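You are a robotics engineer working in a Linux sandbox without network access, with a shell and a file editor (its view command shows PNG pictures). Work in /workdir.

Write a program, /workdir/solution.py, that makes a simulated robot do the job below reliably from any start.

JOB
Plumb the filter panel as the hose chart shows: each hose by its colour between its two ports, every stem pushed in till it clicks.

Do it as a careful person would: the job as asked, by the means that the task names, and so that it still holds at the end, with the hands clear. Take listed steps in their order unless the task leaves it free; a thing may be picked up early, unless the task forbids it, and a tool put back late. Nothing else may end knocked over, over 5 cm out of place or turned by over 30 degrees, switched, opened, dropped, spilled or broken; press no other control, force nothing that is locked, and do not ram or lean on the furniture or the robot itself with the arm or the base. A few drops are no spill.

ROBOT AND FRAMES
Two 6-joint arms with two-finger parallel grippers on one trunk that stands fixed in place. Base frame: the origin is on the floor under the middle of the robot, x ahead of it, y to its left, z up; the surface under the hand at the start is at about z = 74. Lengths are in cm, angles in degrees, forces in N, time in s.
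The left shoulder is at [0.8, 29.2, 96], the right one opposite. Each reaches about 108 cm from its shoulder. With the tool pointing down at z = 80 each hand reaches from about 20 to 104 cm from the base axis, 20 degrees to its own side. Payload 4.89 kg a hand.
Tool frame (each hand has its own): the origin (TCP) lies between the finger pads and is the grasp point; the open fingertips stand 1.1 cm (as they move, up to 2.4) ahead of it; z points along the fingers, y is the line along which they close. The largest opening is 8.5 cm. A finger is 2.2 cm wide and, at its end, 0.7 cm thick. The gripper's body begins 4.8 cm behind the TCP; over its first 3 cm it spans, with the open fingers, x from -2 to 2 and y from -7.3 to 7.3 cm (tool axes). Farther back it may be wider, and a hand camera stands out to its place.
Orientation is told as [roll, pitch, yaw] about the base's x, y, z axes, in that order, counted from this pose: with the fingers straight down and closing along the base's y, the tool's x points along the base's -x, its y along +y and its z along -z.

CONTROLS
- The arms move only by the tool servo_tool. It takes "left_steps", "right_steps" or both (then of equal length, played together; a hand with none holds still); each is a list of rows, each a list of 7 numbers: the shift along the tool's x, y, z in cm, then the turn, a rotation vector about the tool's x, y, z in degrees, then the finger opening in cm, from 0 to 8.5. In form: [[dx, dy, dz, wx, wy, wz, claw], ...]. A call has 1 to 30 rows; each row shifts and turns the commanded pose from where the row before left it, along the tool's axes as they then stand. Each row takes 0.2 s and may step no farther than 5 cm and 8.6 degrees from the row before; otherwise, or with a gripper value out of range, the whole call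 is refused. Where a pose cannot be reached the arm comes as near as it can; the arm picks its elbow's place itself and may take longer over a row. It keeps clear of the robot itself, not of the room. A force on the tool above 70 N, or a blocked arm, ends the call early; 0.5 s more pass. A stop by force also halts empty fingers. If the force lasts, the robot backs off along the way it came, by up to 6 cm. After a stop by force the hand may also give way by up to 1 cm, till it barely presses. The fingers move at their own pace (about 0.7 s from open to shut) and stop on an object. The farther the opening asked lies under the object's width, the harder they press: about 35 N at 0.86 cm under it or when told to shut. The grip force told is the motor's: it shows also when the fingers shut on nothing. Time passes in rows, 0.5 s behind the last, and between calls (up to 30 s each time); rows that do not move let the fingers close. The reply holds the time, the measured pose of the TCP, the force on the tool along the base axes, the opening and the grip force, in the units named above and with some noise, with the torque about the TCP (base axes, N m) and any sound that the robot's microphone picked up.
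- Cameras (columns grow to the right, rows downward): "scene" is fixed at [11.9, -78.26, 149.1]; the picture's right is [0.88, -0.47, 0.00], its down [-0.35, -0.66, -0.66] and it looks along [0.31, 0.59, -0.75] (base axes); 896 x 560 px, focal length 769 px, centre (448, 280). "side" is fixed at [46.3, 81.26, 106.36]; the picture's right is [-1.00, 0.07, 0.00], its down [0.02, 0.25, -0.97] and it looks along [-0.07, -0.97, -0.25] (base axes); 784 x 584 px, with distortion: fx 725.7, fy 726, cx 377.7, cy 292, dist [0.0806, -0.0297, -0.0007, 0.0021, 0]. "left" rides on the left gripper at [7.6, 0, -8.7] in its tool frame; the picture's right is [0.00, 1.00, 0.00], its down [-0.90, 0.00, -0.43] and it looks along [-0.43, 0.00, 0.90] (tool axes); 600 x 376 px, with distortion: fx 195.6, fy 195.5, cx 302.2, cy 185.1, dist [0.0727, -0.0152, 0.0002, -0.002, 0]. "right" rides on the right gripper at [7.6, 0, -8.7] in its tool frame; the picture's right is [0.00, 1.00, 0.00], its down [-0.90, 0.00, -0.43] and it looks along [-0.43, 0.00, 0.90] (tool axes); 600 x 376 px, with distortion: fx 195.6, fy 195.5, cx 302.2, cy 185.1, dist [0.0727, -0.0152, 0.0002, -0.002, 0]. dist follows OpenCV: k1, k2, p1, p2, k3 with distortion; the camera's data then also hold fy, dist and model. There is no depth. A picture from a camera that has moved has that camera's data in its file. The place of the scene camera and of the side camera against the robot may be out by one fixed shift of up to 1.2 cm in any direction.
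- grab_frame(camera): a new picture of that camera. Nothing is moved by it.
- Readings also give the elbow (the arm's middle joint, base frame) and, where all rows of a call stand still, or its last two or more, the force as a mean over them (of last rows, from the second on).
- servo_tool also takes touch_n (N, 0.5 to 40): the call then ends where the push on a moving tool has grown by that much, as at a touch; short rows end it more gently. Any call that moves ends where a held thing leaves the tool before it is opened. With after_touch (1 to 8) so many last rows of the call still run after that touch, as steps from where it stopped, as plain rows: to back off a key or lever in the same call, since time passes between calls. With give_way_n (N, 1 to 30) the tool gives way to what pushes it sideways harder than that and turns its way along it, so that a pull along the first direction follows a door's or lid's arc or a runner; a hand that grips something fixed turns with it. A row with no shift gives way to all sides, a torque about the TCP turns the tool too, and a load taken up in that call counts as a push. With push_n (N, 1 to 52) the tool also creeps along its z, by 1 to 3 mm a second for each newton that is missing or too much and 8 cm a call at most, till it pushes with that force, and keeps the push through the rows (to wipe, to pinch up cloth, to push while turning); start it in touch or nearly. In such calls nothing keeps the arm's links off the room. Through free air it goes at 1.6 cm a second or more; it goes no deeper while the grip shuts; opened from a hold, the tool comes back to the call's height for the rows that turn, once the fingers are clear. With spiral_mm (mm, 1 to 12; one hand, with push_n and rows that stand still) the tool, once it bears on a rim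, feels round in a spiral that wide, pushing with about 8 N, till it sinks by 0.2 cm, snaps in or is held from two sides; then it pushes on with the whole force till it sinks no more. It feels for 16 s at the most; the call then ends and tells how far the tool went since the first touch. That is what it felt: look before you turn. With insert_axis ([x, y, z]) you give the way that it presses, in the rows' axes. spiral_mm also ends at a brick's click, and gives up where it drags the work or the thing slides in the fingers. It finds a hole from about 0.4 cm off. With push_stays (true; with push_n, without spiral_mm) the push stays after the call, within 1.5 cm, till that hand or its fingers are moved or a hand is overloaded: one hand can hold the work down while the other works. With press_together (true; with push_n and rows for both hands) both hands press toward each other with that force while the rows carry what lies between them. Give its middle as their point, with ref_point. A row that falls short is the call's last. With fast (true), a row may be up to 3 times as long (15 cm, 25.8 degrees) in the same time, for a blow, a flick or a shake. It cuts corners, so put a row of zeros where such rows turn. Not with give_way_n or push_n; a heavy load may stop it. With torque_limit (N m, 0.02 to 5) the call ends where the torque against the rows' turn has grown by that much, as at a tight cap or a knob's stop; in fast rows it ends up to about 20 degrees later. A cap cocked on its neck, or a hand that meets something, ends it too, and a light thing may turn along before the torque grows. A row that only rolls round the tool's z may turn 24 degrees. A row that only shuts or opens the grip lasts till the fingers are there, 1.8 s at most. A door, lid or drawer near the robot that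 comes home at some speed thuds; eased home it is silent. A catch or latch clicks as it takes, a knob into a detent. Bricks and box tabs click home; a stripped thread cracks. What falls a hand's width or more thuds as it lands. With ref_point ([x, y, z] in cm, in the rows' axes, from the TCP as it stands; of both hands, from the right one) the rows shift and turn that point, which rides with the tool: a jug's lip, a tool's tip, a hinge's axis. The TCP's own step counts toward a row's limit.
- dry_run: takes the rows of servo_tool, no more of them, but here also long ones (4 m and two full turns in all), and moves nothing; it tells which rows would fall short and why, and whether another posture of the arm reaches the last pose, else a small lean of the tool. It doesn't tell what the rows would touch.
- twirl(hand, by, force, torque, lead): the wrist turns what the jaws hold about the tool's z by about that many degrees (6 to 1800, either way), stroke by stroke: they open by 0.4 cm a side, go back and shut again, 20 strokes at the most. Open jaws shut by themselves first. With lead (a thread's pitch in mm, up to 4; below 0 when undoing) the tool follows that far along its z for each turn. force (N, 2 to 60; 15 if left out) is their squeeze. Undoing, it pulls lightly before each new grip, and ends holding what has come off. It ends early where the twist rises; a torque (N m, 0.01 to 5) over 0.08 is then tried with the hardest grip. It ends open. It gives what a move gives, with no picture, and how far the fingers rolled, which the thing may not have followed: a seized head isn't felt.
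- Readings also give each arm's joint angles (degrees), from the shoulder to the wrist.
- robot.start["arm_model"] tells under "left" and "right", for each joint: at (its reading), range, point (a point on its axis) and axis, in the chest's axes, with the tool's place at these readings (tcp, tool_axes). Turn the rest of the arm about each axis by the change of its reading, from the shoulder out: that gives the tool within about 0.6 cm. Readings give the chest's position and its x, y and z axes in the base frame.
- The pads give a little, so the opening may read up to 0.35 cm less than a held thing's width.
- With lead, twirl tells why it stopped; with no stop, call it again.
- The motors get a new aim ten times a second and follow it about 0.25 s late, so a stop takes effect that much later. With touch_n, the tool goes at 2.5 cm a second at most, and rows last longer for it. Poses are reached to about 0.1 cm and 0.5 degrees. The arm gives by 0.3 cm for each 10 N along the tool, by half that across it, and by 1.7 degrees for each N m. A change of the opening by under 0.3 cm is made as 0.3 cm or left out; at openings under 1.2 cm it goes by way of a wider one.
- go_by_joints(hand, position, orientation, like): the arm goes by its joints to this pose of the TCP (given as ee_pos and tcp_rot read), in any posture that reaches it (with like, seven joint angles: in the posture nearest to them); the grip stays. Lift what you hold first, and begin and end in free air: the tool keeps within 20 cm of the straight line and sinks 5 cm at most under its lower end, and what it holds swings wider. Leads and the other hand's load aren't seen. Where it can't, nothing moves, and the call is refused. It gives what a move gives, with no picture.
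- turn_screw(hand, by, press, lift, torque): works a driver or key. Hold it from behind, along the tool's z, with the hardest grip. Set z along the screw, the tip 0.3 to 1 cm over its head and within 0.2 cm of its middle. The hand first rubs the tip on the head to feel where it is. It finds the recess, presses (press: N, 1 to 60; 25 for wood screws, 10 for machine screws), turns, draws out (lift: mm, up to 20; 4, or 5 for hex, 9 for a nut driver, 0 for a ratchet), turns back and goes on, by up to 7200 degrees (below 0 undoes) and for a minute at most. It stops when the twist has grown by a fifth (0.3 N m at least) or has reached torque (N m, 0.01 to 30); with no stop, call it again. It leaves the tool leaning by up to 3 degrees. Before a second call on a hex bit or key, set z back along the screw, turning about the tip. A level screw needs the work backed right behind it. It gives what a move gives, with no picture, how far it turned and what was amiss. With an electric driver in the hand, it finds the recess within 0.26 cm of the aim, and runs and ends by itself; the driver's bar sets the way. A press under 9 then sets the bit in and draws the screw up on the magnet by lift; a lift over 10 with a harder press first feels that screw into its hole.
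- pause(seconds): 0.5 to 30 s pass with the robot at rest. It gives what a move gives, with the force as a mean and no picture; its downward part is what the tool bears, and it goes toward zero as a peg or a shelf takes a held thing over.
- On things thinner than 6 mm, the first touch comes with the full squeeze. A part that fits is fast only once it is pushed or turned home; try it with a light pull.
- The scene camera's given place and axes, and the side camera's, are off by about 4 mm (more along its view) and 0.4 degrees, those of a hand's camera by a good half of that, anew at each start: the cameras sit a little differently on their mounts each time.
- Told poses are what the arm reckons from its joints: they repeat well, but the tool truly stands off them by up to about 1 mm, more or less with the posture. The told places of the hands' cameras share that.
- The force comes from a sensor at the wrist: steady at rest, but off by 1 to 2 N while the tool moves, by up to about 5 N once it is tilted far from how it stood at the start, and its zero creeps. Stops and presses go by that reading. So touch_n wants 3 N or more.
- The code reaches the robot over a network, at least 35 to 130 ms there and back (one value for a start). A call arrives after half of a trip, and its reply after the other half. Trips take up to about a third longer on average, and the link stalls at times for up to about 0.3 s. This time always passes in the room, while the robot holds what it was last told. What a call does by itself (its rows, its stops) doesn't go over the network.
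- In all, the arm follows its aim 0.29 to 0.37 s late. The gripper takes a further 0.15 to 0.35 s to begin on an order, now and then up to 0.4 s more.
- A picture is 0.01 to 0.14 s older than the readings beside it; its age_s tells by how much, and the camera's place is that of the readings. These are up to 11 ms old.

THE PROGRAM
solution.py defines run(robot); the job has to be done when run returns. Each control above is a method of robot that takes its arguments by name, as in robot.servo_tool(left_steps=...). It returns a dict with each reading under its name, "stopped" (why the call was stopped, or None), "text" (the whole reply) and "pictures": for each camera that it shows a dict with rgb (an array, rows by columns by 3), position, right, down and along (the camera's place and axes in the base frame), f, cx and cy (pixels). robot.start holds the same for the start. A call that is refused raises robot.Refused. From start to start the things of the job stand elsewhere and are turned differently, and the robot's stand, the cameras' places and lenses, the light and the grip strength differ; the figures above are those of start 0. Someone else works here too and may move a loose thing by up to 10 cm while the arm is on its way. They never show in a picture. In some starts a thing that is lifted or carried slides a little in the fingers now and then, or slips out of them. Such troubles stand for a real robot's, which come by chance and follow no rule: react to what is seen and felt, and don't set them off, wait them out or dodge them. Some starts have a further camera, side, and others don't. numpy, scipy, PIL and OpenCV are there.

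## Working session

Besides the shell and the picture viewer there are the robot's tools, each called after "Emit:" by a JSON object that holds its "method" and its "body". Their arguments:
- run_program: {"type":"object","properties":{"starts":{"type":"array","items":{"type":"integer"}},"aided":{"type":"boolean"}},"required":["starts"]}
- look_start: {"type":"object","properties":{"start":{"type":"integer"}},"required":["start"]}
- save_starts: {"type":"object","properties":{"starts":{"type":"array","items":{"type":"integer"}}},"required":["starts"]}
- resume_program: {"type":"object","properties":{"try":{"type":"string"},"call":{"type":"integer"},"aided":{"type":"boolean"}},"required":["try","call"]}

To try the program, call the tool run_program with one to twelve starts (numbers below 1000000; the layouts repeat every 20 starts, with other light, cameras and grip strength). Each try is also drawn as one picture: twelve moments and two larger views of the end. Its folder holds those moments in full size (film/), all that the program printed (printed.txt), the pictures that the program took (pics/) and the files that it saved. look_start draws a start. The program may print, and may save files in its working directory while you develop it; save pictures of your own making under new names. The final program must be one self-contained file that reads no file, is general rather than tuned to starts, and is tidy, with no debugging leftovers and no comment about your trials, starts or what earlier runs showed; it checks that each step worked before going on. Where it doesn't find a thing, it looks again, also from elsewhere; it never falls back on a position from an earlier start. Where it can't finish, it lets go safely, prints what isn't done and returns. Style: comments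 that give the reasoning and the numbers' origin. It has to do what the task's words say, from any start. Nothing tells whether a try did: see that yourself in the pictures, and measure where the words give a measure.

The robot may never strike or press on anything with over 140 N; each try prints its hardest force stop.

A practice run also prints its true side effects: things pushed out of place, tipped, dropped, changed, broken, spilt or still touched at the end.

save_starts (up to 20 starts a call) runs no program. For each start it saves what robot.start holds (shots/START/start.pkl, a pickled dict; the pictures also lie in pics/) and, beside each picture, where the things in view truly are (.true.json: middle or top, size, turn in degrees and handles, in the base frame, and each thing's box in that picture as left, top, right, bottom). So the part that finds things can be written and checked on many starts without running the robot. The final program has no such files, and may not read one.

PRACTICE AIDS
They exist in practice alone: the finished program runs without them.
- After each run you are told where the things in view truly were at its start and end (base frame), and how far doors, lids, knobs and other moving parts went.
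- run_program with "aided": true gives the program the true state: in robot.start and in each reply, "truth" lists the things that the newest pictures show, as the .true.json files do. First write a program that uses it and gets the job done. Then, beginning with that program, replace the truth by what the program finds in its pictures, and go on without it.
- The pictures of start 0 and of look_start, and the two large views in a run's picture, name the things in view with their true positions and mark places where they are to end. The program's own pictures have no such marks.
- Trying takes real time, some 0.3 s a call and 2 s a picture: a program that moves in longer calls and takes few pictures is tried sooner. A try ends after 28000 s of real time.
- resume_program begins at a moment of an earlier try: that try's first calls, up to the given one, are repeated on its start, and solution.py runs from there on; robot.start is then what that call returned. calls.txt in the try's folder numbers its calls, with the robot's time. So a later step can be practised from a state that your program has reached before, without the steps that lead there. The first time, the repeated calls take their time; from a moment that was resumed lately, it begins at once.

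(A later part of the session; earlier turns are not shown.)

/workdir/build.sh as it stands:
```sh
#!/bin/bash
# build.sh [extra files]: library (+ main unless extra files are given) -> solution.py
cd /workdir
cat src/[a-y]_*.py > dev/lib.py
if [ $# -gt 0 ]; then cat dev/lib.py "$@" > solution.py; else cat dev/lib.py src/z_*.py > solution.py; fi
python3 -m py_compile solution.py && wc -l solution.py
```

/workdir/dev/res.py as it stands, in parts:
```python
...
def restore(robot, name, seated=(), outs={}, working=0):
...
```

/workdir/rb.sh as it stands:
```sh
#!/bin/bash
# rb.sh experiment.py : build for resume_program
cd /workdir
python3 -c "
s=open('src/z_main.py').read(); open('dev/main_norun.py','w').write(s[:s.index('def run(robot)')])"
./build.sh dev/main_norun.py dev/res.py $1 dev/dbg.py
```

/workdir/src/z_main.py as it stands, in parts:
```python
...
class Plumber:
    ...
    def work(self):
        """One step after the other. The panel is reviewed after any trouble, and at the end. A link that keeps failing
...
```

```bash
cd /workdir && sed -n 1,260p src/z_main.py
```

```text
# ------------------------------------------------------------------------------------------------------------ the job
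MOST_SHIFTS = 6                         # of loose hoses, for one link


class Plumber:
    def __init__(self, robot):
        self.arms = [Arm(robot, 'left'), Arm(robot, 'right')]
        self.room = Room(self.arms)
        self.working = None
        self.put_back = None            # how to get rid of what the hand holds, should the step fail
        self.may_have_dropped = False
        self.links = []

    @property
    def panel(self):
        return self.room.panel

    # ---- getting about
    def go(self, arm, pose, load=NO_LOAD):
        """Move through free air to the pose; False if there is no way there."""
        path = self.room.route(arm, pose, load)
        if path is None or not arm.gets_through(path):
            return False
        self.arrive(arm, pose, arm.follow(path))
        return True

    def move(self, arm, *poses, **options):
        self.arrive(arm, poses[-1], arm.move(*poses, **options))

    def arrive(self, arm, pose, stopped):
        if stopped or np.linalg.norm(arm.pose[:3] - pose[:3]) > 1.5:
            raise Trouble(f'the {arm.name} arm did not get through: {stopped or "it fell short"}')

    def take(self, arm, *poses, radius=BODY_RADIUS):
        """Bring the open fingers round a plug and shut them. A touch on the way stops the hand before it shoves anything."""
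        arm.move(*poses, step=0.5, touch_n=6)
        if np.linalg.norm(arm.pose[:3] - poses[-1][:3]) > 0.6:
            raise Trouble('the fingers met something on their way')
        arm.grip(0.)
        self.check_hold(arm, radius)

    def check_hold(self, arm, radius=BODY_RADIUS):
        width = float(arm.read('grip_width'))
        if abs(width - 2 * radius) > 0.28:
            raise Trouble(f'the fingers are {width:.1f} cm apart instead of {2 * radius:.1f}')

    def park(self, arm):
        if np.linalg.norm(arm.pose - arm.rest) > 3 and not self.go(arm, arm.rest):
            raise Trouble(f'the {arm.name} arm has no way back')

    def use(self, arm):
        """Only one arm works at a time."""
        if arm is not self.working:
            self.park(self.arms[arm is self.arms[0]])
            self.working = arm

    def look_round(self, arm, choices):
        """One view for each list of poses, from the first of them that the arm can get to."""
        self.use(arm)
        return [arm.look() for poses in choices
                if any(self.go(arm, pose) for pose, room in zip(poses, self.room.clearance(arm, poses)) if room > 1.2)]

    # ---- panel and chart
    def find_panel(self, arm):
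        """Look down on the table, first where the panel last was, until it is in plain view."""
        spots = ([self.panel.origin[:2]] if self.panel else []) + [(54, 0), (66, 0), (48, 12), (48, -12), (72, 12), (72, -12)]
        height = self.panel.origin[2] if self.panel else NOMINAL_TABLE + PORT_HEIGHT
        for spot in spots:
            for view in self.look_round(arm, [[camera_pose(np.r_[spot, height], distance, pitch, 0) for distance in (34, 39) for pitch in (8, -5)]]):
                panel, score = search_panel(view, height)
                print('   found', round(score, 2), panel.place.round(2))
                if score > 0.45:
                    if self.panel is None or np.abs(panel.place - self.panel.place).max() > 0.7:    # else the finer place stays
                        self.room.panel = panel
                    return view
        raise Trouble('the panel was not found')

    def calibrate(self, arm):
        """See the ports from three sides, which tells the panel's place from the error in the camera's mount."""
        pictures = []
        for distance in (24, 30):
            choices = [[camera_pose(self.panel.to_base([0, y * arm.side + yaw / 25, 0]), distance, pitch, self.panel.yaw + yaw)
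                        for y in (0, 5, 10, 15) for pitch in ((25, 5, -15) if yaw else (5, -15))] for yaw in (-90, 0, 90)[::arm.side]]
            pictures += [view.picture for view in self.look_round(arm, choices)]
            panel, mount, sightings, error = fit_panel(pictures, self.panel, np.zeros(6), PORTS, True)
            if sightings >= 18 and error < 0.6:
                self.room.panel, arm.mount = panel, mount
                return
        raise Trouble(f'the {arm.name} camera does not see the ports clearly')

    def follow_panel(self, arm, views):
        """The panel stands loose, so its place is checked on the empty ports in every fitting picture."""
        empty = [port for port in PORTS if not any(port in link.seated for link in self.links)]
        panel, _, sightings, error = fit_panel([view.picture for view in views], self.panel, arm.mount, empty)
        print('   panel', sightings, round(error, 2), (panel.place - self.panel.place).round(2))
        if sightings:
            self.room.panel = panel

    def study_chart(self, arm):
        views = []
        for y, distances in ((3, (40, 46, 52, 58)), (14, (40, 46, 52)), (-8, (40, 46, 52)), (3, (50, 56))):
            views += self.look_round(arm, [[camera_pose(self.panel.to_base([31, y, 7]), distance, pitch, self.panel.yaw)
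                                            for distance in distances for pitch in (-52, -45)]])
            place, score = search_chart(views[-1:], self.panel) if views else (None, 0)
            if score > 0.5:
                self.room.chart = place
                lines = read_chart(views, place)
                if 2 * len(lines) == len(PORTS):
                    # From left to right, so that the hand always has the still empty part of the panel to lean over.
                    # A hose that spans another one's port comes after it.
                    lines.sort(key=lambda line: [-min(PORTS[port][1] for port in line[1:]), max(PORTS[port][1] for port in line[1:])])
                    self.links = [Link(*line) for line in lines]
                    return
        raise Trouble('the chart could not be read')

    # ---- loose hoses
    def survey(self, side):
        """The views of the table on one side of the panel (1 left, -1 right, 0 the middle), and the hoses that lie there."""
        arm = self.arms[side < 0] if side else self.working
        if side:
            choices = [[camera_pose(self.panel.to_base([x - back, side * y, -PORT_HEIGHT]), distance, pitch, self.panel.yaw + 90 * side)
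                        for back in (0, 5, 10, 15) for distance in (26, 31, 37) for pitch in (8, 23, -7)]
                       for x, y in ((-14, 20), (-14, 30), (-14, 40), (12, 40), (12, 30), (12, 20))]
            middle, heights = 29 * side, (0.7, 1.6)
        else:
            choices = [[camera_pose(self.panel.to_base([x, y * arm.side, -4]), distance, pitch, self.panel.yaw + yaw)
                        for distance in (30, 35, 40) for yaw in (90 * arm.side, 0) for pitch in (8, -7)]
                       for x, y in ((-10, 14), (-10, 0), (-10, -14), (6, -14), (6, 0), (6, 14))]
            middle, heights = 0, np.arange(0.7, 8, 0.9)
        views = self.look_round(arm, choices)
        if len(views) < 2:
            return views, []
        places = np.vstack([level_grid([0, middle, z - PORT_HEIGHT], (36, 28), 0.3).reshape(-1, 3) for z in heights])
        places = self.panel.to_base(places[(side == 0) | (np.abs(places[:, :2]) > [8.5, 15]).any(1)])
        above = replace(self.room, standing={}).distance(places)        # a plug rests on something, or on a hose that does
        return views, search_hoses(views, places[(above > 0.4) & (above < 1.7)], self.panel.table)

    def find_hoses(self, link):
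        """Views and hoses of a part of the table that has a hose for the link. The side of its ports is looked at first,
        unless a hose may have fallen on the panel."""
        side = 1 if max(PORTS[port][1] for port in link.ports) >= 0 else -1
        for part in (0, side, -side) if self.may_have_dropped else (side, 0, -side):
            views, hoses = self.survey(part)
            print(' survey', part, [(hose.colour, len(hose.plugs), round(float(hose.burden(hoses).max()), 1)) for hose in hoses])
            if any(hose.colour == link.colour for hose in hoses):
                return views, hoses
            self.may_have_dropped &= part != 0
        raise Trouble('no hose of that colour is to be seen')

    def look_closer(self, arm, plug, views):
        """A lying plug's pose after a last look from just above it."""
        view = arm.look(PALM_ROW)
        plug = fit_plug([view, *views], plug, 0.15, 4)
        if fit_plug([view], plug, 0.03, 1).score < 0.4:
            raise Trouble('the hose is no longer where it was')
        flat = Plug(plug.colour, [*plug.middle[:2], self.panel.table + BODY_RADIUS], plug.axis * [1, 1, 0])
        flat = fit_plug([view, *views], flat, np.array([0.1, 0.1, 0]), np.array([0, 0, 2]))
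        on_table = flat.score > plug.score - 0.05 or max(plug.tip[2], plug.root[2]) < flat.middle[2] + 0.4
        return flat if on_table else plug

    def pick(self, arm, grasp, opening, views, hoses):
        self.use(arm)
        arm.grip(opening)
        pose = grasp.pose
        if not self.go(arm, shifted(pose, 5 * UP)):
            raise Trouble('there is no way to the hose')
        if grasp.radius == BODY_RADIUS:
            plug = self.look_closer(arm, grasp.plug, views)
            pose = grasp.hold.pose(plug.tip, plug.axis, UP)
            print('   pick', plug.middle.round(2), plug.axis.round(2))
        self.put_back = lambda: self.lay_down(arm, grasp, hoses)
        self.take(arm, shifted(pose, 2 * UP), pose, radius=grasp.radius)

    def lay_down(self, arm, grasp, hoses):
        for pose in plan_laying(self.room, arm, grasp, hoses):
            if self.go(arm, shifted(pose, 6 * UP), grasp.load()):
                print('   lay', self.panel.to_panel(pose[:3]).round(1), pose[3:].round())
                self.check_hold(arm, grasp.radius)
                arm.move(pose, step=0.6, touch_n=8)
                arm.grip(2 * grasp.radius + 1)
                self.put_back = None
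                return self.move(arm, shifted(arm.pose, 6 * UP))
        raise Trouble('there is no place for the hose')

    def shift_hose(self, link, views, hoses):
        """Lift a hose out of a heap, or from where it lies badly, and lay it on a free spot."""
        arm, grasp, opening, upending = plan_shift(self.room, self.arms, link, hoses)
        print(' shift', arm.name, grasp.hose.colour, grasp.plug.middle.round(1), grasp.radius, grasp.hold.slant, opening, len(upending))
        self.pick(arm, grasp, opening, views, hoses)
        self.move(arm, *upending, shifted([grasp.pose, *upending][-1], 9 * UP), step=1.2)
        self.check_hold(arm, grasp.radius)
        self.lay_down(arm, grasp, hoses)

    def spread_legs(self, arm, pose):
        """Open the fingers between a hose's legs. The table's friction keeps its plugs apart."""
        self.use(arm)
        arm.grip(0.)
        if not self.go(arm, shifted(pose, 4 * UP)):
            raise Trouble('there is no way to the hose')
        arm.move(shifted(pose, -0.1 * UP), step=0.4, touch_n=5)
        arm.grip(4.2)
        self.move(arm, shifted(pose, 6 * UP))

    def make_ready(self, link, views, hoses, free):
        """Do something about a hose whose plugs cannot be taken as it lies. A finger needs 2.9 cm between two plugs."""
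        link.shifts += 1
        link.failures += link.shifts > MOST_SHIFTS
        for hose in free:
            if np.linalg.norm(hose.plugs[0].body - hose.plugs[1].body) < 2.9 and link.shifts % 3:
                if plan := plan_spreading(self.room, self.arms, hose):
                    print(' spread', plan[1].round(1))
                    return self.spread_legs(*plan)
        self.shift_hose(link, views, hoses)

    # ---- plugs into ports
    def press(self, arm, hold, mouth, idle):
        """Push the plug home; True if it clicked, which takes 20 to 30 N.

        Each step aims at a force straight down, because the arm gives sideways under load and that would jam the stem.
        idle is the force that the sensor told before the plug touched."""
        clicks, aim = arm.sounds.count('snap'), arm.pose[:3]
        for push in (16, 23, 28, 33, 38, 44):
            aim += arm.lean(push * UP - (arm.read('ft_force') - idle))
            print('    lean', (point_of(arm.pose, hold.tip) - mouth).round(2), (arm.read('ft_force') - idle).round(), arm.read('grip_width'))
            if arm.sounds.count('snap') > clicks or point_of(arm.pose, hold.tip)[2] < mouth[2] - STEM_LENGTH - 0.3:
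                break                   # it is home, or it slides in the fingers
        arm.move(shifted(arm.pose, arm.pose[:3] - aim))         # takes the aim back to where the tool is
        print('   push', (point_of(arm.pose, hold.tip) - mouth).round(2), 'snap' * (arm.sounds.count('snap') > clicks))
        return arm.sounds.count('snap') > clicks

    def tap_for_bore(self, arm, hold, mouth, yaw):
        """Tap on the port's top until the stem's tip sinks into the bore's chamfer. Sliding it about instead would
        pivot the plug in the fingers."""
        for along, across in TAPS:
            spot = mouth + along * heading(yaw) + across * heading(yaw + 90)
            arm.move(shifted(arm.pose, 0.35 * UP), hold.upright(spot + 0.35 * UP, yaw), hold.upright(spot - 0.6 * UP, yaw),
                     step=0.12, touch_n=5)
            print('    tap', round(along, 2), round(across, 2), round(point_of(arm.pose, hold.tip)[2] - mouth[2], 2))
            if point_of(arm.pose, hold.tip)[2] < mouth[2] - 0.1:
                return True
        return False

    def seat(self, arm, hold, link, port, yaw):
        """Push the held plug into the port below it until it clicks, and let go."""
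        self.check_hold(arm)
        view = arm.look()
        self.follow_panel(arm, [view])
        mouth, planned = self.panel.port(port), hold
        if looks_into(view, mouth) and find_bore(view, mouth, 0.5) is None and link.failures < 2:       # later on it is put down to glare
            raise Trouble(f'{port} is not where it was')
        slants = [planned.slant + pivot for pivot in (0, 7, -7)]
        while slants:
            # The plug may have slid in the fingers. A touch on the port's rim tells by how much.
            hold = hold.corrected(hold.tip, slants.pop(0))
            rim = mouth + 0.6 * heading(yaw + 90)
            self.move(arm, hold.upright(rim + 0.9 * UP, yaw), pivot=hold.tip, step=0.5, touch_n=10)
            idle = arm.read('ft_force')
            touched = arm.move(hold.upright(rim - UP, yaw), step=0.12, touch_n=5)
```

```bash
cd /workdir && sed -n 260,499p src/z_main.py; cat dev/res.py dev/dbg.py
```

```text
            touched = arm.move(hold.upright(rim - UP, yaw), step=0.12, touch_n=5)
            self.check_hold(arm)
            slide = point_of(arm.pose, hold.tip)[2] - mouth[2]
            print('   rim', np.round([slide, hold.slant], 2), arm.read('ft_force').round())
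            if not touched:
                break
            hold = hold.corrected(hold.tip + slide * hold.axis, hold.slant)
            if not self.tap_for_bore(arm, hold, mouth, yaw):
                break
            arm.servo(np.zeros((3, 6)), push_n=12, spiral_mm=3, insert_axis=hold.axis.tolist(), ref_point=hold.tip.tolist())
            print('   feel', (point_of(arm.pose, hold.tip) - mouth).round(2), (arm.reading['stopped'] or '')[28:60])
            offset = point_of(arm.pose, hold.tip) - mouth
            if not (0.25 < -offset[2] < CATCH + 0.3 and np.linalg.norm(offset[:2]) < 0.9):
                break                   # the tip is still on the rim, or has slipped off it
            hold = hold.corrected(hold.tip - offset * [1, 1, 0] @ tool_axes(arm.pose[3:]), hold.slant)
            if -offset[2] > CATCH - 0.15:
                return self.push_home(arm, hold, link, port, yaw, idle)
            # A stem that leans by more than about 5 degrees jams half way. It can only have pivoted between the pads,
            # 3 cm above its tip, so the tip's place tells which slant to try next.
            likely = planned.slant + np.degrees((hold.tip - planned.tip) @ planned.side / 3)
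            slants.sort(key=lambda slant: abs(slant - likely))
            self.move(arm, shifted(arm.pose, UP * (mouth + UP - point_of(arm.pose, hold.tip))), step=0.6)
        raise Trouble(f'the plug does not go into {port}')

    def push_home(self, arm, hold, link, port, yaw, idle):
        """Click a plug in that stands on the port's catch, and let go. If it is held askew or slides in the fingers, the
        port holds it while they move up to push on its back."""
        mouth = self.panel.port(port)
        if not self.press(arm, hold, mouth, idle):
            arm.grip(OPEN)
            hold = PUSHING_HOLD
            self.take(arm, hold.upright(mouth - CATCH * UP, yaw), radius=TUBE_RADIUS)
            if not self.press(arm, hold, mouth, idle):
                raise Trouble(f'the plug does not click into {port}')
        link.seated.append(port)
        self.put_back = None
        self.let_go(arm, hold)

    def let_go(self, arm, hold):
        arm.grip(OPEN)
        arm.move(*way_off(arm.pose, hold))

    def first_end(self, link):
        views, hoses = self.find_hoses(link)
        # A hose under another one would take it along. Shifting does not go on for ever, though.
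        free = [hose for hose in hoses if hose.colour == link.colour and len(hose.plugs) == 2
                and (hose.burden(hoses).max() < 0.35 or link.shifts >= MOST_SHIFTS)]
        options = []
        for hold in (Hold(), Hold(45), Hold(57)):
            ways = plan_first_end(self.room, self.arms, link, hold) if free else []
            for hose in free:
                for plug, hang in zip(hose.plugs, np.sign(hose.turning) * np.array([1, -1])):
                    grasp = Grasp(hose, plug, hold)
                    for arm in self.arms:
                        extra, opening = grasp.cost(self.room, arm, hoses)
                        options += [(cost + extra + link.whim(), arm, grasp, opening, port, yaw, hang)
                                    for cost, *way, port, yaw in ways if way == [arm, hang] and extra < np.inf]
            if options:
                break
        else:
            return self.make_ready(link, views, hoses, free)
        cost, arm, grasp, opening, port, yaw, hang = min(options, key=lambda option: option[0])
        print(' first', len(hoses), round(cost), arm.name, grasp.plug.middle.round(1), opening, port, round(yaw), hang, hold.slant)
        self.pick(arm, grasp, opening, views, hoses)
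        self.move(arm, shifted(arm.pose, 9 * UP), step=2.5)
        self.check_hold(arm)
        if not self.go(arm, hold.upright(self.panel.port(port) + 6 * UP, yaw), hold.load(hang)):
            raise Trouble(f'there is no way to {port}')
        link.out = link.planned_out = heading(yaw + 90 * hang)
        self.seat(arm, hold, link, port, yaw)

    def second_end(self, link):
        first, hold = link.seated[0], DEEP_HOLD
        port, anchor = link.other(first), self.panel.port(first)
        seated = np.array([self.panel.port(name) for other in self.links for name in other.seated])
        guess = hanging_plug(link.colour, anchor, link.out)
        arm = min(self.arms, key=lambda arm: plan_second_end(self.room, arm, link, guess, first)[0] + 4 * (arm is not self.working))
        self.use(arm)
        arm.grip(OPEN)
        views, rating = [], 0
        for pose in plan_views(self.room, arm, link, first, guess.root, 5):
            views += self.look_round(arm, [[pose]])
            if len(views) >= 2:
                plug, rating = search_hanging(views, guess, anchor, seated, self.room)
                print(' hanging', arm.name, len(views), round(rating, 2), plug.middle.round(2))
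                if rating > 0.55 - 0.05 * len(views) and (len(views) > 2 or np.linalg.norm(plug.middle - guess.middle) < 1.5):
                    break
        if rating < 0.15:
            raise Trouble('the hanging plug is not to be seen')
        link.out = unit((plug.middle - anchor) * [1, 1, 0])
        self.note_hoses()
        self.follow_panel(arm, views)
        cost, grasp, carry = plan_second_end(self.room, arm, link, plug, first)
        if cost == np.inf:
            return self.rehang(link, plug, views)
        print(' second', round(cost), grasp[3:].round(), carry[-1][5])
        if not self.go(arm, before_grasp(grasp, 6)):
            raise Trouble('there is no way to the hanging plug')
        plug = search_hanging(views + [arm.look(PALM_ROW)], guess, anchor, seated, self.room)[0]
        print(' final', plug.middle.round(2), plug.axis.round(2))
        grasp = hold.pose(plug.tip, plug.axis, tool_axes(grasp[3:]) @ hold.side)
        self.take(arm, before_grasp(grasp, 4), grasp)
        carry.insert(0, shifted(grasp, 1.5 * UP + 0.5 * link.out))
        self.put_back = lambda: arm.move(*carry[np.argmin([np.linalg.norm(pose[:3] - arm.pose[:3]) for pose in carry])::-1], grasp,
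                                         pivot=hold.tip, touch_n=10)
        self.move(arm, *carry, pivot=hold.tip, step=2.5)
        self.seat(arm, hold, link, port, carry[-1][5])

    def rehang(self, link, plug, views):
        """Bring a hanging plug out of a gap that is too narrow for the fingers. Higher up, at its tube, there is room."""
        link.failures += 1
        tube = trace_tube(views, plug, self.panel.table, np.inf, 14)[0][0]
        plans = {arm: plan_rehanging(self.room, arm, link, tube, link.seated[0]) for arm in self.arms}
        arm = min(plans, key=lambda arm: plans[arm][0])
        cost, (start, grasp, *carry, end) = plans[arm]
        print(' rehang', arm.name, round(cost, 1), grasp.round(1), carry[-1].round(1))
        self.use(arm)
        arm.grip(OPEN)
        if cost == np.inf or not self.go(arm, start):
            raise Trouble('the hanging plug cannot be reached')
        self.take(arm, grasp, radius=TUBE_RADIUS)
        self.move(arm, *carry, step=1.2)
        link.out = link.planned_out
        arm.grip(OPEN)
        self.move(arm, end)

    def note_hoses(self):
        """Tell the room how the hoses stand on the panel."""
        self.room.standing = {}
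        for link in self.links:
            if mouths := [self.panel.port(port) for port in link.seated]:
                self.room.standing[link] = self.panel.to_panel(arch(*mouths) if mouths[1:] else hanging_line(mouths[0], link.out))

    # ---- checking and mending
    def recover(self):
        """Put back what the hand holds, and get the hand into free air."""
        arm, put_back, self.put_back = self.working, self.put_back, None
        if put_back and arm.opening == 0:
            if arm.grip(0.) > 0.3:
                arm.move(shifted(arm.pose, 4 * UP), step=1.5)
                with suppress(Trouble):
                    put_back()
            else:
                self.may_have_dropped = True
        arm.grip(OPEN)
        arm.move(shifted(arm.pose, 3 * UP - 3 * tool_axes(arm.pose[3:])[:, 2]), step=2)

    def review(self):
        """Look where the panel is and what its ports have in them, and push home a plug that stands loose."""
        arm = self.working
        above = self.find_panel(arm)
        views = self.look_round(arm, [[camera_pose(self.panel.to_base([0, y, 0]), distance, pitch, self.panel.yaw + yaw + more)
                                       for distance in (28, 33, 38) for pitch in (-35, -22) for more in (0, -np.sign(yaw) * 15)]
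                                      for y, yaw in ((-10, 60), (-8, 10), (8, -10), (10, -60))[::-arm.side]])
        self.follow_panel(arm, [above, *views])
        for link in [link for link in self.links if link.seated or link.failures]:
            for port in link.ports:
                rise = plug_rise(views, link.colour, self.panel.port(port))
                print('   review', port, port in link.seated, rise)
                if (rise is not None and rise < 0.15) if port in link.seated else rise is None:
                    continue
                closer = self.look_round(self.working, [[pose] for pose in plan_views(self.room, self.working, link, port, self.panel.port(port) + 2.6 * UP, 3)])
                rise = plug_rise(closer if len(closer) > 1 else closer + views, link.colour, self.panel.port(port))
                print('   closer', port, len(closer), rise)
                if port in link.seated and (rise is None or rise > 0.3):
                    link.seated.remove(port)
                if port not in link.seated and rise is not None:
                    self.push_again(link, port, rise)
        self.note_hoses()

    def push_again(self, link, port, rise):
        """Take a plug that stands in its port, and push it home."""
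        mouth, hold, yaws = self.panel.port(port), DEEP_HOLD, np.arange(-180., 180, 15)
        room = self.room.including(link, [mouth - 5 * UP])
        costs = np.array([seat_costs(room, arm, hold, port, yaws) + link.whim(len(yaws)) for arm in self.arms])
        which, best = np.unravel_index(costs.argmin(), costs.shape)
        arm, pose = self.arms[which], hold.upright(mouth + (rise - STEM_LENGTH) * UP, yaws[best])
        self.use(arm)
        arm.grip(OPEN)
        near, far = way_off(pose, hold)
        if not self.go(arm, far):
            raise Trouble(f'there is no way to the plug in {port}')
        idle = arm.read('ft_force')
        self.take(arm, near, pose)
        if self.press(arm, hold, mouth, idle) or rise < 0.3:        # one that is already home does not click again
            link.seated.append(port)
        self.let_go(arm, hold)

    def prepare(self):
        left, right = self.arms
        self.find_panel(right)
        self.calibrate(right)
        self.study_chart(right)
        self.calibrate(left)

    def work(self):
        """One step after the other. The panel is reviewed after any trouble, and at the end. A link that keeps failing
        waits for the others, and is given up in the end."""
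        sure = True
        for _ in range(60):
            link = min([link for link in self.links if len(link.seated) < 2 and link.failures < 8],
                       key=lambda link: link.failures // 4, default=None)
            if link is None and sure:
                return
            pops = sum(arm.sounds.count('pop') for arm in self.arms)
            print(' ##', link, sure, round(self.working.reading['t']))
            try:
                if not sure:
                    self.review()
                elif link.seated:
                    self.second_end(link)
                else:
                    self.first_end(link)
                sure = (not sure or any(len(link.seated) < 2 for link in self.links)) and pops == sum(arm.sounds.count('pop') for arm in self.arms)
            except Trouble as trouble:
                print(f'{link or "last check"}: {trouble}')
                if link:
                    link.failures += 1
                self.recover()
                sure = not sure         # a review that fails is not repeated at once
            self.note_hoses()

    def finish(self):
        """Take both hands away, and tell what is not done."""
        for arm in self.arms:
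            with suppress(Trouble):
                self.park(arm)
        for link in self.links:
            if len(link.seated) < 2:
                print(f'Not done: {link}')


def run(robot):
    plumber = Plumber(robot)
    try:
        plumber.prepare()
        plumber.work()
    except Trouble as trouble:
        print(f'The job is not finished: {trouble}')
    plumber.finish()


import pickle
def restore(robot, name, seated=(), outs={}, working=0):
    d = pickle.load(open(f'/workdir/runs/{name}/log.pkl', 'rb'))
    class R:
        start = d['start']; Refused = robot.Refused
        def __getattr__(s, k): return getattr(robot, k)
    p = Plumber(R())
    p.room.panel, p.room.chart = Panel(d['panel']), d['chart']
    rep = robot.pause(seconds=0.5)
    for a in p.arms:
        a.mount = d['mounts'][a.name]; a.reading = rep; a.opening = 0. if a.read('gripper_force') > 5 else min(8.5, float(a.read('grip_width')))
    p.links = [Link(*l) for l in [('red', 'FEED', 'SEDIMENT IN'), ('yellow', 'SEDIMENT OUT', 'CARBON IN'), ('yellow', 'CARBON OUT', 'PUMP IN'),
        ('yellow', 'PUMP OUT', 'MEMBRANE IN'), ('blue', 'PURE', 'METER IN'), ('blue', 'METER OUT', 'TANK'), ('black', 'WASTE', 'DRAIN')]]
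    for k in seated:
        if isinstance(k, int): p.links[k].seated = list(p.links[k].ports)
        else: next(l for l in p.links if k in l.ports).seated.append(k)
    for k, v in outs.items(): p.links[k].out = p.links[k].planned_out = heading(float(v))
    p.working = p.arms[working]; p.note_hoses()
    return p


import pickle, time, sys, traceback
_run = run
class Spy:
    """Logs every call; keeps the truth away from the program."""
    def __init__(s, robot):
        s.r, s.log, s.Refused = robot, [], robot.Refused
        s.start = {k: v for k, v in robot.start.items() if k != 'truth'}
    def __getattr__(s, name):
        def call(**k):
            rep = getattr(s.r, name)(**k)
            f = sys._getframe(1); chain = []
            while f and f.f_code.co_name != 'run':
                if not f.f_code.co_name.startswith('<') and f.f_code.co_name not in ('servo', 'follow', 'move', '_go2', 'lean'): chain.append(f.f_code.co_name)
                f = f.f_back
            e = {a: b for a, b in rep.items() if a not in ('pictures', 'text')}
            e.update(call=name, args=k, chain='/'.join(chain[::-1][1:]), n=len(s.log) + 1, real=time.time())
            if name == 'grab_frame': e['pic'] = {a: b for a, b in rep['pictures'][k['camera']].items() if a != 'rgb'}
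            s.log.append(e)
            return {a: b for a, b in rep.items() if a != 'truth'}
        return call
_made = []
_init = Plumber.__init__
def _init2(self, robot): _init(self, robot); _made.append(self)
Plumber.__init__ = _init2
_fails = []
_go = Plumber.go
def _go2(self, arm, pose, load=NO_LOAD):
    t = time.time(); ok = _go(self, arm, pose, load)
    if not ok: _fails.append(dict(n=len(_spy.log), arm=arm.name, start=arm.pose, goal=pose, load=load, opening=arm.opening, standing=list(self.room.standing.values())))
    return ok
Plumber.go = _go2
_check = Plumber.check_hold
def check_hold(self, arm, radius=BODY_RADIUS):
    if sys._getframe(1).f_code.co_name != 'seat': arm.look()
    _check(self, arm, radius)
Plumber.check_hold = check_hold
np.set_printoptions(suppress=True, linewidth=200)
_print = print
_lines = []
def print(*a):
    _lines.append(f'[{len(_spy.log)}] ' + ' '.join(map(str, a)))
    if not str(a[0]).startswith(' ') and not VERBOSE_OFF: _print(_lines[-1])
VERBOSE_OFF = True
def run(robot):
    global _spy
    _spy = spy = Spy(robot); t = time.time()
    try: _run(spy)
    except Exception as e:
        _lines.append(traceback.format_exc()); _print('CRASH', len(spy.log), repr(e)[:200])
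    finally:
        p = _made[0]
        pickle.dump(dict(log=spy.log, start={k: v for k, v in robot.start.items() if k != 'pictures'}, mounts={a.name: a.mount for a in p.arms},
                         panel=p.panel and p.panel.place, chart=p.room.chart, fails=_fails), open('log.pkl', 'wb'))
        open('lines.txt', 'w').write('\n'.join(_lines) + '\n'); _print('real', round(time.time() - t))
```

```bash
cd /workdir && cat > dev/x2.py <<'E'
def run(robot):
    p = restore(robot, '036_start12', [0,1,2,3,4], {}, 1)
    p.links = p.links[:6]; p.work()
E
./rb.sh dev/x2.py; grep -n "##" runs/036_start12/lines.txt | tail -22; sed -n 360,368p runs/036_start12/calls.txt | cut -c1-200
```

```text
1772 solution.py
56:[160]  ## yellow hose CARBON OUT - PUMP IN True 254
70:[202]  ## yellow hose CARBON OUT - PUMP IN True 312
85:[228]  ## yellow hose PUMP OUT - MEMBRANE IN True 373
98:[269]  ## yellow hose PUMP OUT - MEMBRANE IN True 431
115:[298]  ## blue hose PURE - METER IN True 492
128:[336]  ## blue hose PURE - METER IN True 549
144:[364]  ## blue hose METER OUT - TANK True 603
147:[381]  ## blue hose METER OUT - TANK False 627
162:[396]  ## blue hose METER OUT - TANK True 642
165:[413]  ## blue hose METER OUT - TANK False 668
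180:[428]  ## blue hose METER OUT - TANK True 683
183:[445]  ## blue hose METER OUT - TANK False 709
198:[460]  ## blue hose METER OUT - TANK True 724
201:[477]  ## black hose WASTE - DRAIN False 748
216:[492]  ## black hose WASTE - DRAIN True 764
223:[531]  ## black hose WASTE - DRAIN False 824
241:[557]  ## black hose WASTE - DRAIN True 860
253:[594]  ## black hose WASTE - DRAIN True 915
268:[620]  ## blue hose METER OUT - TANK True 962
271:[638]  ## blue hose METER OUT - TANK False 986
288:[653]  ## blue hose METER OUT - TANK True 1002
291:[670]  ## None False 1026
360 598.0 s servo_tool
361 599.0 s servo_tool
362 599.9 s servo_tool
363 601.2 s servo_tool
364 603.0 s servo_tool
365 603.1 s dry_run
366 607.9 s servo_tool
367 607.9 s grab_frame
368 608.1 s dry_run
```

Emit:
{"method": "resume_program", "body": {"try": "036_start12", "call": 364, "aided": true}}

```text
start 12: the program ran to its end; ended at 794 s after 116 calls; force stops 0; side effects: none; picture: runs/039_start12/film.png
truly, at the start (base frame, cm): red hose middle [32.2, 35.2, 74.4]; red hose plug middle [29.0, 26.6, 74.7], turned -2.0 degrees; red hose plug middle [32.9, 26.1, 74.7], turned 167.0 degrees; yellow hose middle [39.5, 31.9, 74.4]; yellow hose plug middle [37.2, 23.0, 74.7], turned 4.0 degrees; yellow hose plug middle [41.2, 22.9, 74.7], turned 172.0 degrees; yellow hose middle [53.2, 32.7, 74.4]; yellow hose plug middle [46.6, 26.1, 74.7], turned -29.0 degrees; yellow hose plug middle [50.5, 24.0, 74.7], turned -11.0 degrees; yellow hose middle [59.8, 33.9, 74.7]; yellow hose plug middle [53.8, 27.2, 74.7], turned -54.0 degrees; yellow hose plug middle [56.2, 25.6, 74.7], turned -36.0 degrees; blue hose middle [26.5, -41.5, 74.4]; blue hose plug middle [27.6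, -32.4, 74.7], turned 0.0 degrees; blue hose plug middle [31.4, -33.8, 74.7], turned 132.0 degrees; blue hose middle [43.7, -45.1, 74.4]
truly, at the end (base frame, cm): red hose middle [47.4, 10.7, 90.3]; red hose plug middle [42.1, 14.0, 81.7], turned -113.0 degrees; red hose plug middle [52.4, 6.7, 81.7], turned -111.0 degrees; yellow hose middle [46.7, 5.2, 89.7]; yellow hose plug middle [51.6, 0.8, 81.7], turned -145.0 degrees; yellow hose plug middle [41.3, 8.1, 81.7], turned 126.0 degrees; yellow hose middle [46.2, -1.3, 90.2]; yellow hose plug middle [40.6, 2.1, 81.7], turned 165.0 degrees; yellow hose plug middle [50.9, -5.2, 81.7], turned -172.0 degrees; yellow hose middle [45.2, -6.5, 89.7]; yellow hose plug middle [50.1, -11.1, 81.7], turned -143.0 degrees; yellow hose plug middle [39.8, -3.8, 81.7], turned 111.0 degrees; blue hose middle [43.9, -19.0, 90.3]; blue hose plug middle [48.7, -23.0, 81.7], turned 61.0 degrees; blue hose plug middle [38.3, -15.7, 81.7], turned 46.0 degrees; blue hose middle [47.5, -13.0, 89.9]
real 187
```

```bash
cd /workdir; cat runs/039_start12/lines.txt
```

```text
[1]  ## blue hose METER OUT - TANK True 604
[16]  survey -1 [('blue', 2, 0.0), ('black', 2, 0.0)]
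[16]  shift right blue [ 29.7 -39.   74.5] 0.3 65 2.2 0
[26]    lay [  0.9 -30.2  -4.5] [-0. 25. 89.]
[30]  ## blue hose METER OUT - TANK True 652
[45]  survey -1 [('blue', 2, 0.0), ('black', 2, 0.0)]
[45]  first 2 36 right [ 39.7 -30.8  74.8] 2.2 TANK 68 1.0 33.0
[49]    pick [ 39.69 -30.78  74.74] [0.11 0.99 0.  ]
[58]    panel 2 0.15 [-0.    0.02  0.   -0.03]
[60]    rim [-0.11 33.  ] [-2.  1.  3.]
[61]     tap 0.0 0.0 -0.27
[62]    feel [ 0.11  0.11 -1.13] ): it sank and bears again, or i
[63]     lean [ 0.03  0.02 -1.15] [-4. -2. 16.] 1.44
[64]     lean [ 0.03  0.05 -1.2 ] [-3. -3. 19.] 1.44
[65]     lean [ 0.01  0.06 -1.64] [-0. -1. 14.] 1.44
[66]    push [-0.    0.04 -1.64] snap
[68]  ## blue hose METER OUT - TANK True 711
[75]    cands [(0.35, 0.35, [0.4, 0.8, -0.1]), (-0.07, 0.49, [1.4, 0.8, 4.6]), (-0.01, 0.47, [1.6, -3.1, 3.9]), (0.38, 0.41, [6.4, 5.7, -0.5])]
[75]  hanging right 2 0.38 [ 52.34 -16.21  79.4 ]
[79]    cands [(0.38, 0.47, [0.5, 0.8, -0.1]), (0.37, 0.47, [0.5, 0.8, -0.2]), (0.11, 0.42, [5.1, 5.2, 4.4]), (0.14, 0.38, [5.4, 5.6, -0.1])]
[79]  hanging right 3 0.38 [ 46.37 -21.09  79.77]
[83]    cands [(0.4, 0.5, [0.5, 0.7, -0.2]), (0.39, 0.5, [0.5, 0.7, -0.2]), (0.08, 0.33, [3.8, 1.8, 4.1])]
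[83]  hanging right 4 0.4 [ 46.38 -21.15  79.72]
[83]    panel 6 0.3 [ 0.03 -0.05  0.   -0.02]
[83]  second 4 [  3. -46. -32.] -45.0
[86]    cands [(0.45, 0.55, [0.5, 0.7, -0.2]), (0.45, 0.55, [0.4, 0.7, -0.2]), (0.18, 0.41, [5.7, 4.3, 1.3])]
[86]  final [ 46.35 -21.21  79.7 ] [ 0.22 -0.09 -0.97]
[91]    panel 2 0.19 [ 0.01  0.03 -0.    0.09]
[93]    rim [-0.16 33.  ] [ 1. -2.  0.]
[94]     tap 0.0 0.0 -0.22
[95]    feel [ 0.05 -0.14 -1.12] ): it sank and bears again, or i
[96]     lean [ 0.02 -0.01 -1.16] [-4. -1. 16.] 1.44
[97]     lean [-0.01 -0.01 -1.21] [-3.  1. 19.] 1.44
[98]     lean [ 0.04 -0.01 -1.63] [-3.  1. 15.] 1.44
[99]    push [ 0.04 -0.01 -1.62] snap
[101]  ## None False 776
[104]    found 0.68 [45.28 -4.41 81.24 -7.09]
[116]    panel 6 0.25 [-0.08  0.02 -0.    0.06]
[116]    review FEED True -0.06364867116769801
[116]    review SEDIMENT IN True -0.20742705486257762
[116]    review SEDIMENT OUT True -0.19145998946272869
[116]    review CARBON IN True -0.059607774398003244
[116]    review CARBON OUT True -0.3602031409139528
[116]    review PUMP IN True -0.07130465242615003
[116]    review PUMP OUT True -0.07718072560439282
[116]    review MEMBRANE IN True -0.11130258068638454
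[116]    review PURE True -0.15001149869210906
[116]    review METER IN True -0.1982861502101656
[116]    review METER OUT True -0.06160043038329377
[116]    review TANK True -0.2486493543134145
```

View /workdir/runs/039_start12/film.png

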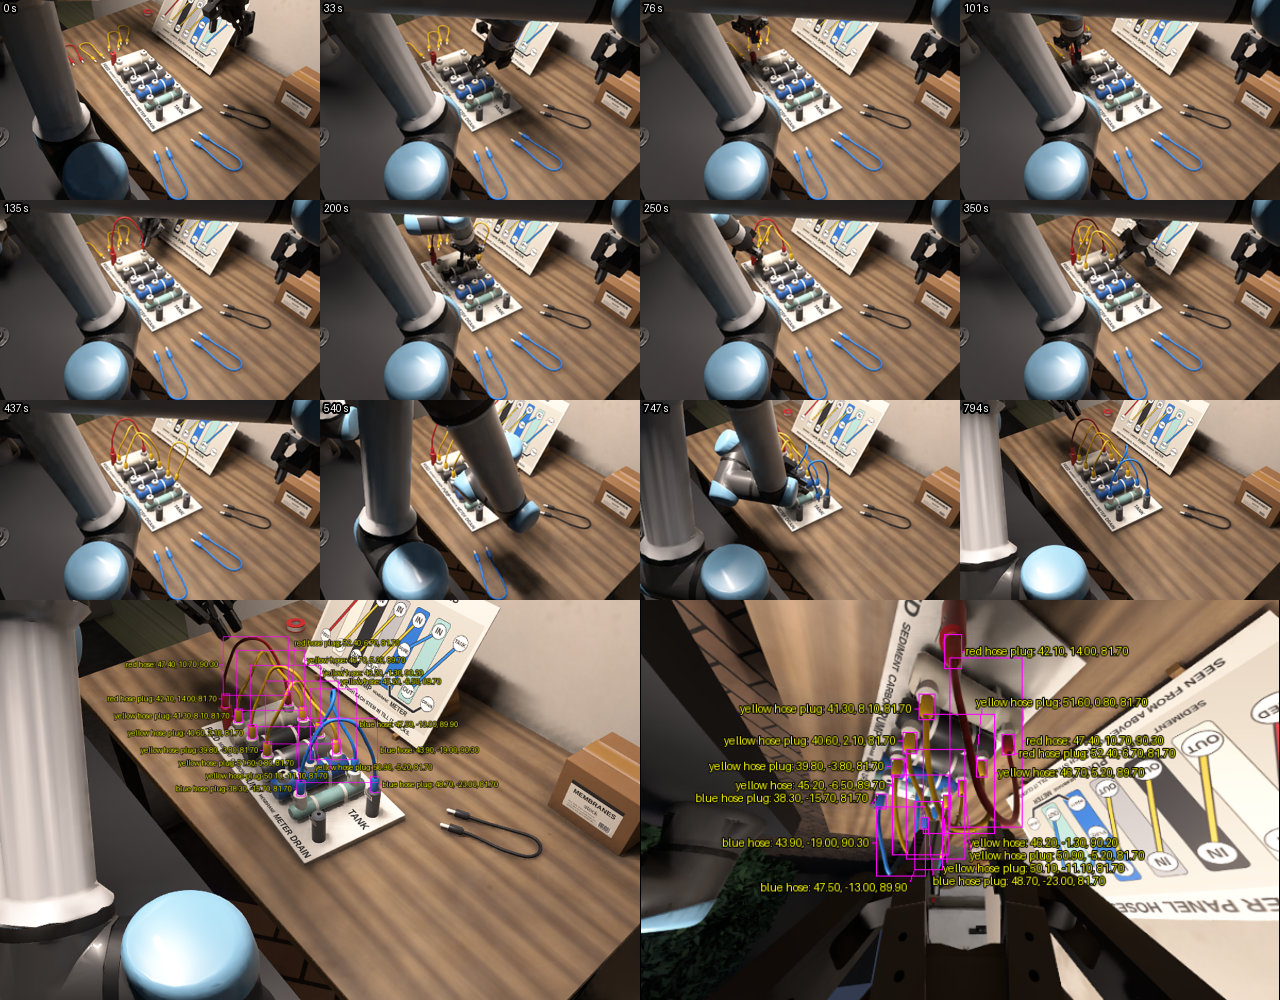

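```bash
cd /workdir && cat > dev/x2.py <<'E'
def run(robot):
    p = restore(robot, '036_start16', [0,1,2,3,4,5], {}, 1)
    p.work()
E
./rb.sh dev/x2.py; grep -n "##\|survey\|shift\|:" runs/036_start16/lines.txt | tail -50
```

```text
1772 solution.py
111:[296]  ## blue hose PURE - METER IN True 465
112:[314]  survey -1 [('blue', 2, 0.0), ('blue', 2, 0.7), ('black', 2, 0.8)]
118:[330]    feel [-0.08 -0.03 -1.1 ] ): it sank and bears again, or i
123:[336]  ## blue hose PURE - METER IN True 522
133:[357]    feel [-0.08 -0.04 -1.1 ] ): it sank and bears again, or i
138:[363]  ## blue hose METER OUT - TANK True 574
139:[381]  survey -1 [('blue', 2, 1.0), ('black', 2, 1.0)]
140:[381]  shift right blue [ 55.2 -30.2  74.7] 0.7 55 2.2 4
143:[396]  ## blue hose METER OUT - TANK True 613
144:[414]  survey -1 [('blue', 2, 1.0), ('black', 2, 1.0)]
145:[414]  shift right blue [ 45.6 -31.9  74.7] 0.7 55 3.0 4
148:[429]  ## blue hose METER OUT - TANK True 652
149:[447]  survey -1 [('blue', 2, 0.0), ('black', 2, 0.7)]
159:[468]    feel [-0.07 -0.07 -1.14] ): it sank and bears again, or i
163:[473]  ## blue hose METER OUT - TANK True 721
173:[493]    feel [ 0.04 -0.14 -1.13] ): it sank and bears again, or i
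177:[498]  ## black hose WASTE - DRAIN True 765
178:[516]  survey -1 [('black', 2, 0.6)]
179:[516]  shift right black [ 44.9 -31.9  74.8] 0.3 90 2.2 4
181:[530]  ## black hose WASTE - DRAIN True 807
182:[548]  survey -1 [('black', 2, 0.0)]
183:[548]  shift right black [ 40.5 -37.3  74.3] 0.3 90 2.2 0
185:[562]  ## black hose WASTE - DRAIN True 850
186:[580]  survey -1 [('black', 2, 0.0)]
187:[580]  shift right black [ 40.5 -43.6  76.9] 0.3 90 2.2 0
188:[586] black hose WASTE - DRAIN: the fingers are 0.0 cm apart instead of 0.6
189:[589]  ## black hose WASTE - DRAIN False 886
208:[622]  ## black hose WASTE - DRAIN True 931
209:[640]  survey 0 []
210:[658]  survey -1 [('black', 2, 0.0)]
211:[658]  shift right black [ 41.8 -40.5  76.6] 0.3 90 2.2 0
212:[664] black hose WASTE - DRAIN: the fingers are 0.0 cm apart instead of 0.6
213:[667]  ## black hose WASTE - DRAIN False 985
231:[692]  ## black hose WASTE - DRAIN True 1019
232:[710]  survey 0 [('black', 1, 0.0)]
233:[710] black hose WASTE - DRAIN: no hose can be got hold of
234:[712]  ## black hose WASTE - DRAIN False 1041
252:[737]  ## black hose WASTE - DRAIN True 1074
253:[755]  survey 0 []
254:[773]  survey -1 [('black', 2, 0.0)]
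255:[773]  shift right black [ 43.3 -35.2  75.7] 0.3 90 2.2 0
256:[779] black hose WASTE - DRAIN: the fingers are 0.0 cm apart instead of 0.6
257:[782]  ## black hose WASTE - DRAIN False 1126
275:[807]  ## black hose WASTE - DRAIN True 1159
276:[825]  survey 0 []
277:[843]  survey -1 [('black', 2, 0.0)]
278:[843]  shift right black [ 42.2 -38.8  76.1] 0.3 90 2.2 0
279:[849] black hose WASTE - DRAIN: the fingers are 0.0 cm apart instead of 0.6
280:[852]  ## None False 1212
297:[869] Not done: black hose WASTE - DRAIN
```

Emit:
{"method": "resume_program", "body": {"try": "036_start16", "call": 498, "aided": true}}

```text
start 16: the program ran to its end; ended at 929 s after 114 calls; force stops 0; side effects: none; picture: runs/040_start16/film.png
truly, at the start (base frame, cm): red hose middle [42.4, 37.5, 74.4]; red hose plug middle [38.0, 29.5, 74.7], turned -10.0 degrees; red hose plug middle [41.9, 28.3, 74.7], turned 159.0 degrees; yellow hose middle [49.4, 40.6, 74.4]; yellow hose plug middle [46.4, 32.0, 74.7], turned -1.0 degrees; yellow hose plug middle [50.4, 31.5, 74.7], turned 168.0 degrees; yellow hose middle [59.2, 38.8, 74.4]; yellow hose plug middle [56.2, 30.2, 74.7], turned -1.0 degrees; yellow hose plug middle [60.1, 29.7, 74.7], turned 168.0 degrees; yellow hose middle [75.0, 37.5, 74.4]; yellow hose plug middle [69.9, 29.9, 74.7], turned -15.0 degrees; yellow hose plug middle [73.7, 28.5, 74.7], turned 153.0 degrees; blue hose middle [44.9, -41.6, 74.4]; blue hose plug middle [44.6, -32.5, 74.7], turned 8.0 degrees; blue hose plug middle [48.6, -33.3, 74.7], turned 140.0 degrees; blue hose middle [56.5, -39.2, 74.6]
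truly, at the end (base frame, cm): red hose middle [56.8, 14.7, 90.2]; red hose plug middle [51.8, 18.3, 81.7], turned -71.0 degrees; red hose plug middle [61.8, 10.6, 81.7], turned -83.0 degrees; yellow hose middle [56.0, 9.5, 89.7]; yellow hose plug middle [60.8, 4.7, 81.7], turned -148.0 degrees; yellow hose plug middle [50.8, 12.4, 81.7], turned 111.0 degrees; yellow hose middle [56.0, 3.2, 89.4]; yellow hose plug middle [59.8, -1.2, 81.7], turned -7.0 degrees; yellow hose plug middle [49.8, 6.5, 81.7], turned -142.0 degrees; yellow hose middle [54.0, -2.3, 89.8]; yellow hose plug middle [58.8, -7.1, 81.7], turned -150.0 degrees; yellow hose plug middle [48.8, 0.6, 81.7], turned 98.0 degrees; blue hose middle [56.1, -9.0, 89.8]; blue hose plug middle [53.4, -6.3, 81.7], turned -49.0 degrees; blue hose plug middle [57.8, -13.0, 81.7], turned 45.0 degrees; blue hose middle [52.1, -14.6, 90.3]
real 206
```

```bash
cd /workdir && cat runs/040_start16/lines.txt; cat dev/seats.py
```

```text
[1]  ## black hose WASTE - DRAIN True 766
[19]  survey -1 [('black', 2, 0.7)]
[19]  shift right black [ 46.6 -31.7  74.6] 0.3 90 2.2 4
[29]    lay [ -6.9 -42.1  -4.8] [ 0.  0. 71.]
[33]  ## black hose WASTE - DRAIN True 809
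[51]  survey -1 [('black', 2, 0.0)]
[51]  first 1 28 right [ 43.8 -31.3  74.8] 3.0 DRAIN 65 1.0 33.0
[55]    pick [ 43.77 -31.33  74.73] [0.22 0.98 0.  ]
[63]    panel 1 0.0 [-0.01  0.01  0.   -0.  ]
[65]    rim [-0.13 33.  ] [-0.  2.  1.]
[66]     tap 0.0 0.0 -0.12
[67]    feel [-0.12 -0.11 -1.13] ): it sank and bears again, or i
[68]     lean [ 0.05  0.06 -1.2 ] [-4. -2. 16.] 1.44
[69]     lean [ 0.05  0.06 -1.24] [-0. -2. 18.] 1.44
[70]     lean [ 0.05  0.07 -1.66] [-1. -3. 18.] 1.44
[71]    push [ 0.04  0.06 -1.66] snap
[73]  ## black hose WASTE - DRAIN True 869
[81]    cands [(0.84, 0.87, [0.2, 0.3, -0.1]), (0.57, 0.93, [0.7, 1.7, -1.8]), (0.15, 0.89, [6.4, -7.2, -2.2]), (0.82, 0.82, [0.2, 0.3, -0.1])]
[81]  hanging right 2 0.84 [ 43.51 -15.48  79.73]
[81]    panel 1 0.0 [ 0.09 -0.17  0.    0.03]
[81]  second 6 [ -1. -43. -19.] -14.999999999999996
[84]    cands [(0.82, 0.85, [0.2, 0.3, -0.2]), (0.82, 0.85, [0.2, 0.3, -0.2]), (0.34, 0.64, [0.7, 1.7, -1.8]), (0.3, 0.59, [-0.5, 3.7, 4.0])]
[84]  final [ 43.56 -15.47  79.73] [ 0.18 -0.08 -0.98]
[89]    panel 1 0.0 [-0.05  0.09 -0.   -0.01]
[91]    rim [-0.14 33.  ] [ 0. -1.  1.]
[92]     tap 0.0 0.0 -0.26
[93]    feel [-0.05 -0.06 -1.1 ] ): it sank and bears again, or i
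[94]     lean [ 0.01 -0.   -1.14] [-4. -2. 14.] 1.4
[95]     lean [ 0.    0.02 -1.22] [-5. -1. 18.] 1.4
[96]     lean [ 0.03  0.01 -1.62] [-2.  3. 16.] 1.4
[97]    push [ 0.02  0.   -1.62] snap
[99]  ## None False 912
[102]    found 0.73 [54.53 -0.25 81.23 -9.7 ]
[114]    panel 0 inf [0. 0. 0. 0.]
[114]    review FEED True -0.032314094346062916
[114]    review SEDIMENT IN True -0.16495577885287105
[114]    review SEDIMENT OUT True -0.116904638855587
[114]    review CARBON IN True -0.07856579196621283
[114]    review CARBON OUT True -0.19320539028899475
[114]    review PUMP IN True -0.14561108838898917
[114]    review PUMP OUT True -0.10466022815505482
[114]    review MEMBRANE IN True -0.07975430357159041
[114]    review PURE True -0.048676938794883995
[114]    review METER IN True -0.1507579133733401
[114]    review METER OUT True -0.17182376877956074
[114]    review TANK True -0.24134749482497853
[114]    review WASTE True -0.30070113895976647
[114]    review DRAIN True -0.27899987508726554
from logs import *
import sys
def inhand(r,e,last,h,hold):
    pose=r.pose(last,h); A=tool_axes(pose[3:]); mid=point_of(pose,hold.tip-2.1*hold.axis)
    T=[t for t in e.get('truth',[]) if 'plug' in t['name'] and np.linalg.norm(np.array(t['centre'])-mid)<2]
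    if not T: return '(-)'
    t=min(T,key=lambda t:np.linalg.norm(np.array(t['centre'])-mid)); d=(np.array(t['centre'])-mid)@A
    return f"({d@hold.axis:+.1f} {d@hold.side:+.1f} {d[1]:+.1f} {t['tilt']}°)"
brief='-a' not in sys.argv
for name in [a for a in sys.argv[1:] if a[0]!='-']:
    r=Run(name); L=open(r.dir+'/lines.txt').read().split('\n'); 
    lines=['']; last=None
    for e in r.log:
        if 'pic' not in e and e['call']!='dry_run': last=e
        c=e['chain']
        if 'pic' in e and ('/take/' in c or c.endswith('seat/look')):
            h=e['args']['camera']; hold=DEEP_HOLD if 'second' in c else Hold()
            if '/take/' in c and 'push_home' not in c: lines.append(f"{e['n']:4d} {h[0]} {'B' if 'second' in c else 'A'}")
            lines[-1]+=' '+inhand(r,e,last,h,hold)
        if 'pop' in str(e.get('heard')) or 'thud' in str(e.get('heard')): lines[-1]+=f" !{e['heard']}@{e['n']}"
        for l in L:
            if l.startswith(f"[{e['n']}] "):
                w=l.split(']',1)[1]
                if w.split()[0] in ('feel','push','rim'): lines[-1]+=' '+w.split()[0][0]+'['+' '.join(w[w.index('[')+1:w.index(']')].split())+']'+('*' if 'snap' in w else '')
                if w.split()[0]=='tap': lines[-1]+=' t'+w.split()[3]
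                if w[1]!=' ': lines[-1]+=f" !{e['n']}"+l.split(':',1)[-1][:70]
    print(name, 'grip', max(e.get('left_gripper_force',0) for e in r.log), 'clicks', sum(l.count('*') for l in lines), 't', [e['t'] for e in r.log if 't' in e][-1])
    for l in lines:
        if l and (not brief or '!' in l or l.count(' r[')>1 or l.count(' p[')!=1 or l.count(' t')>2): print(l)
```

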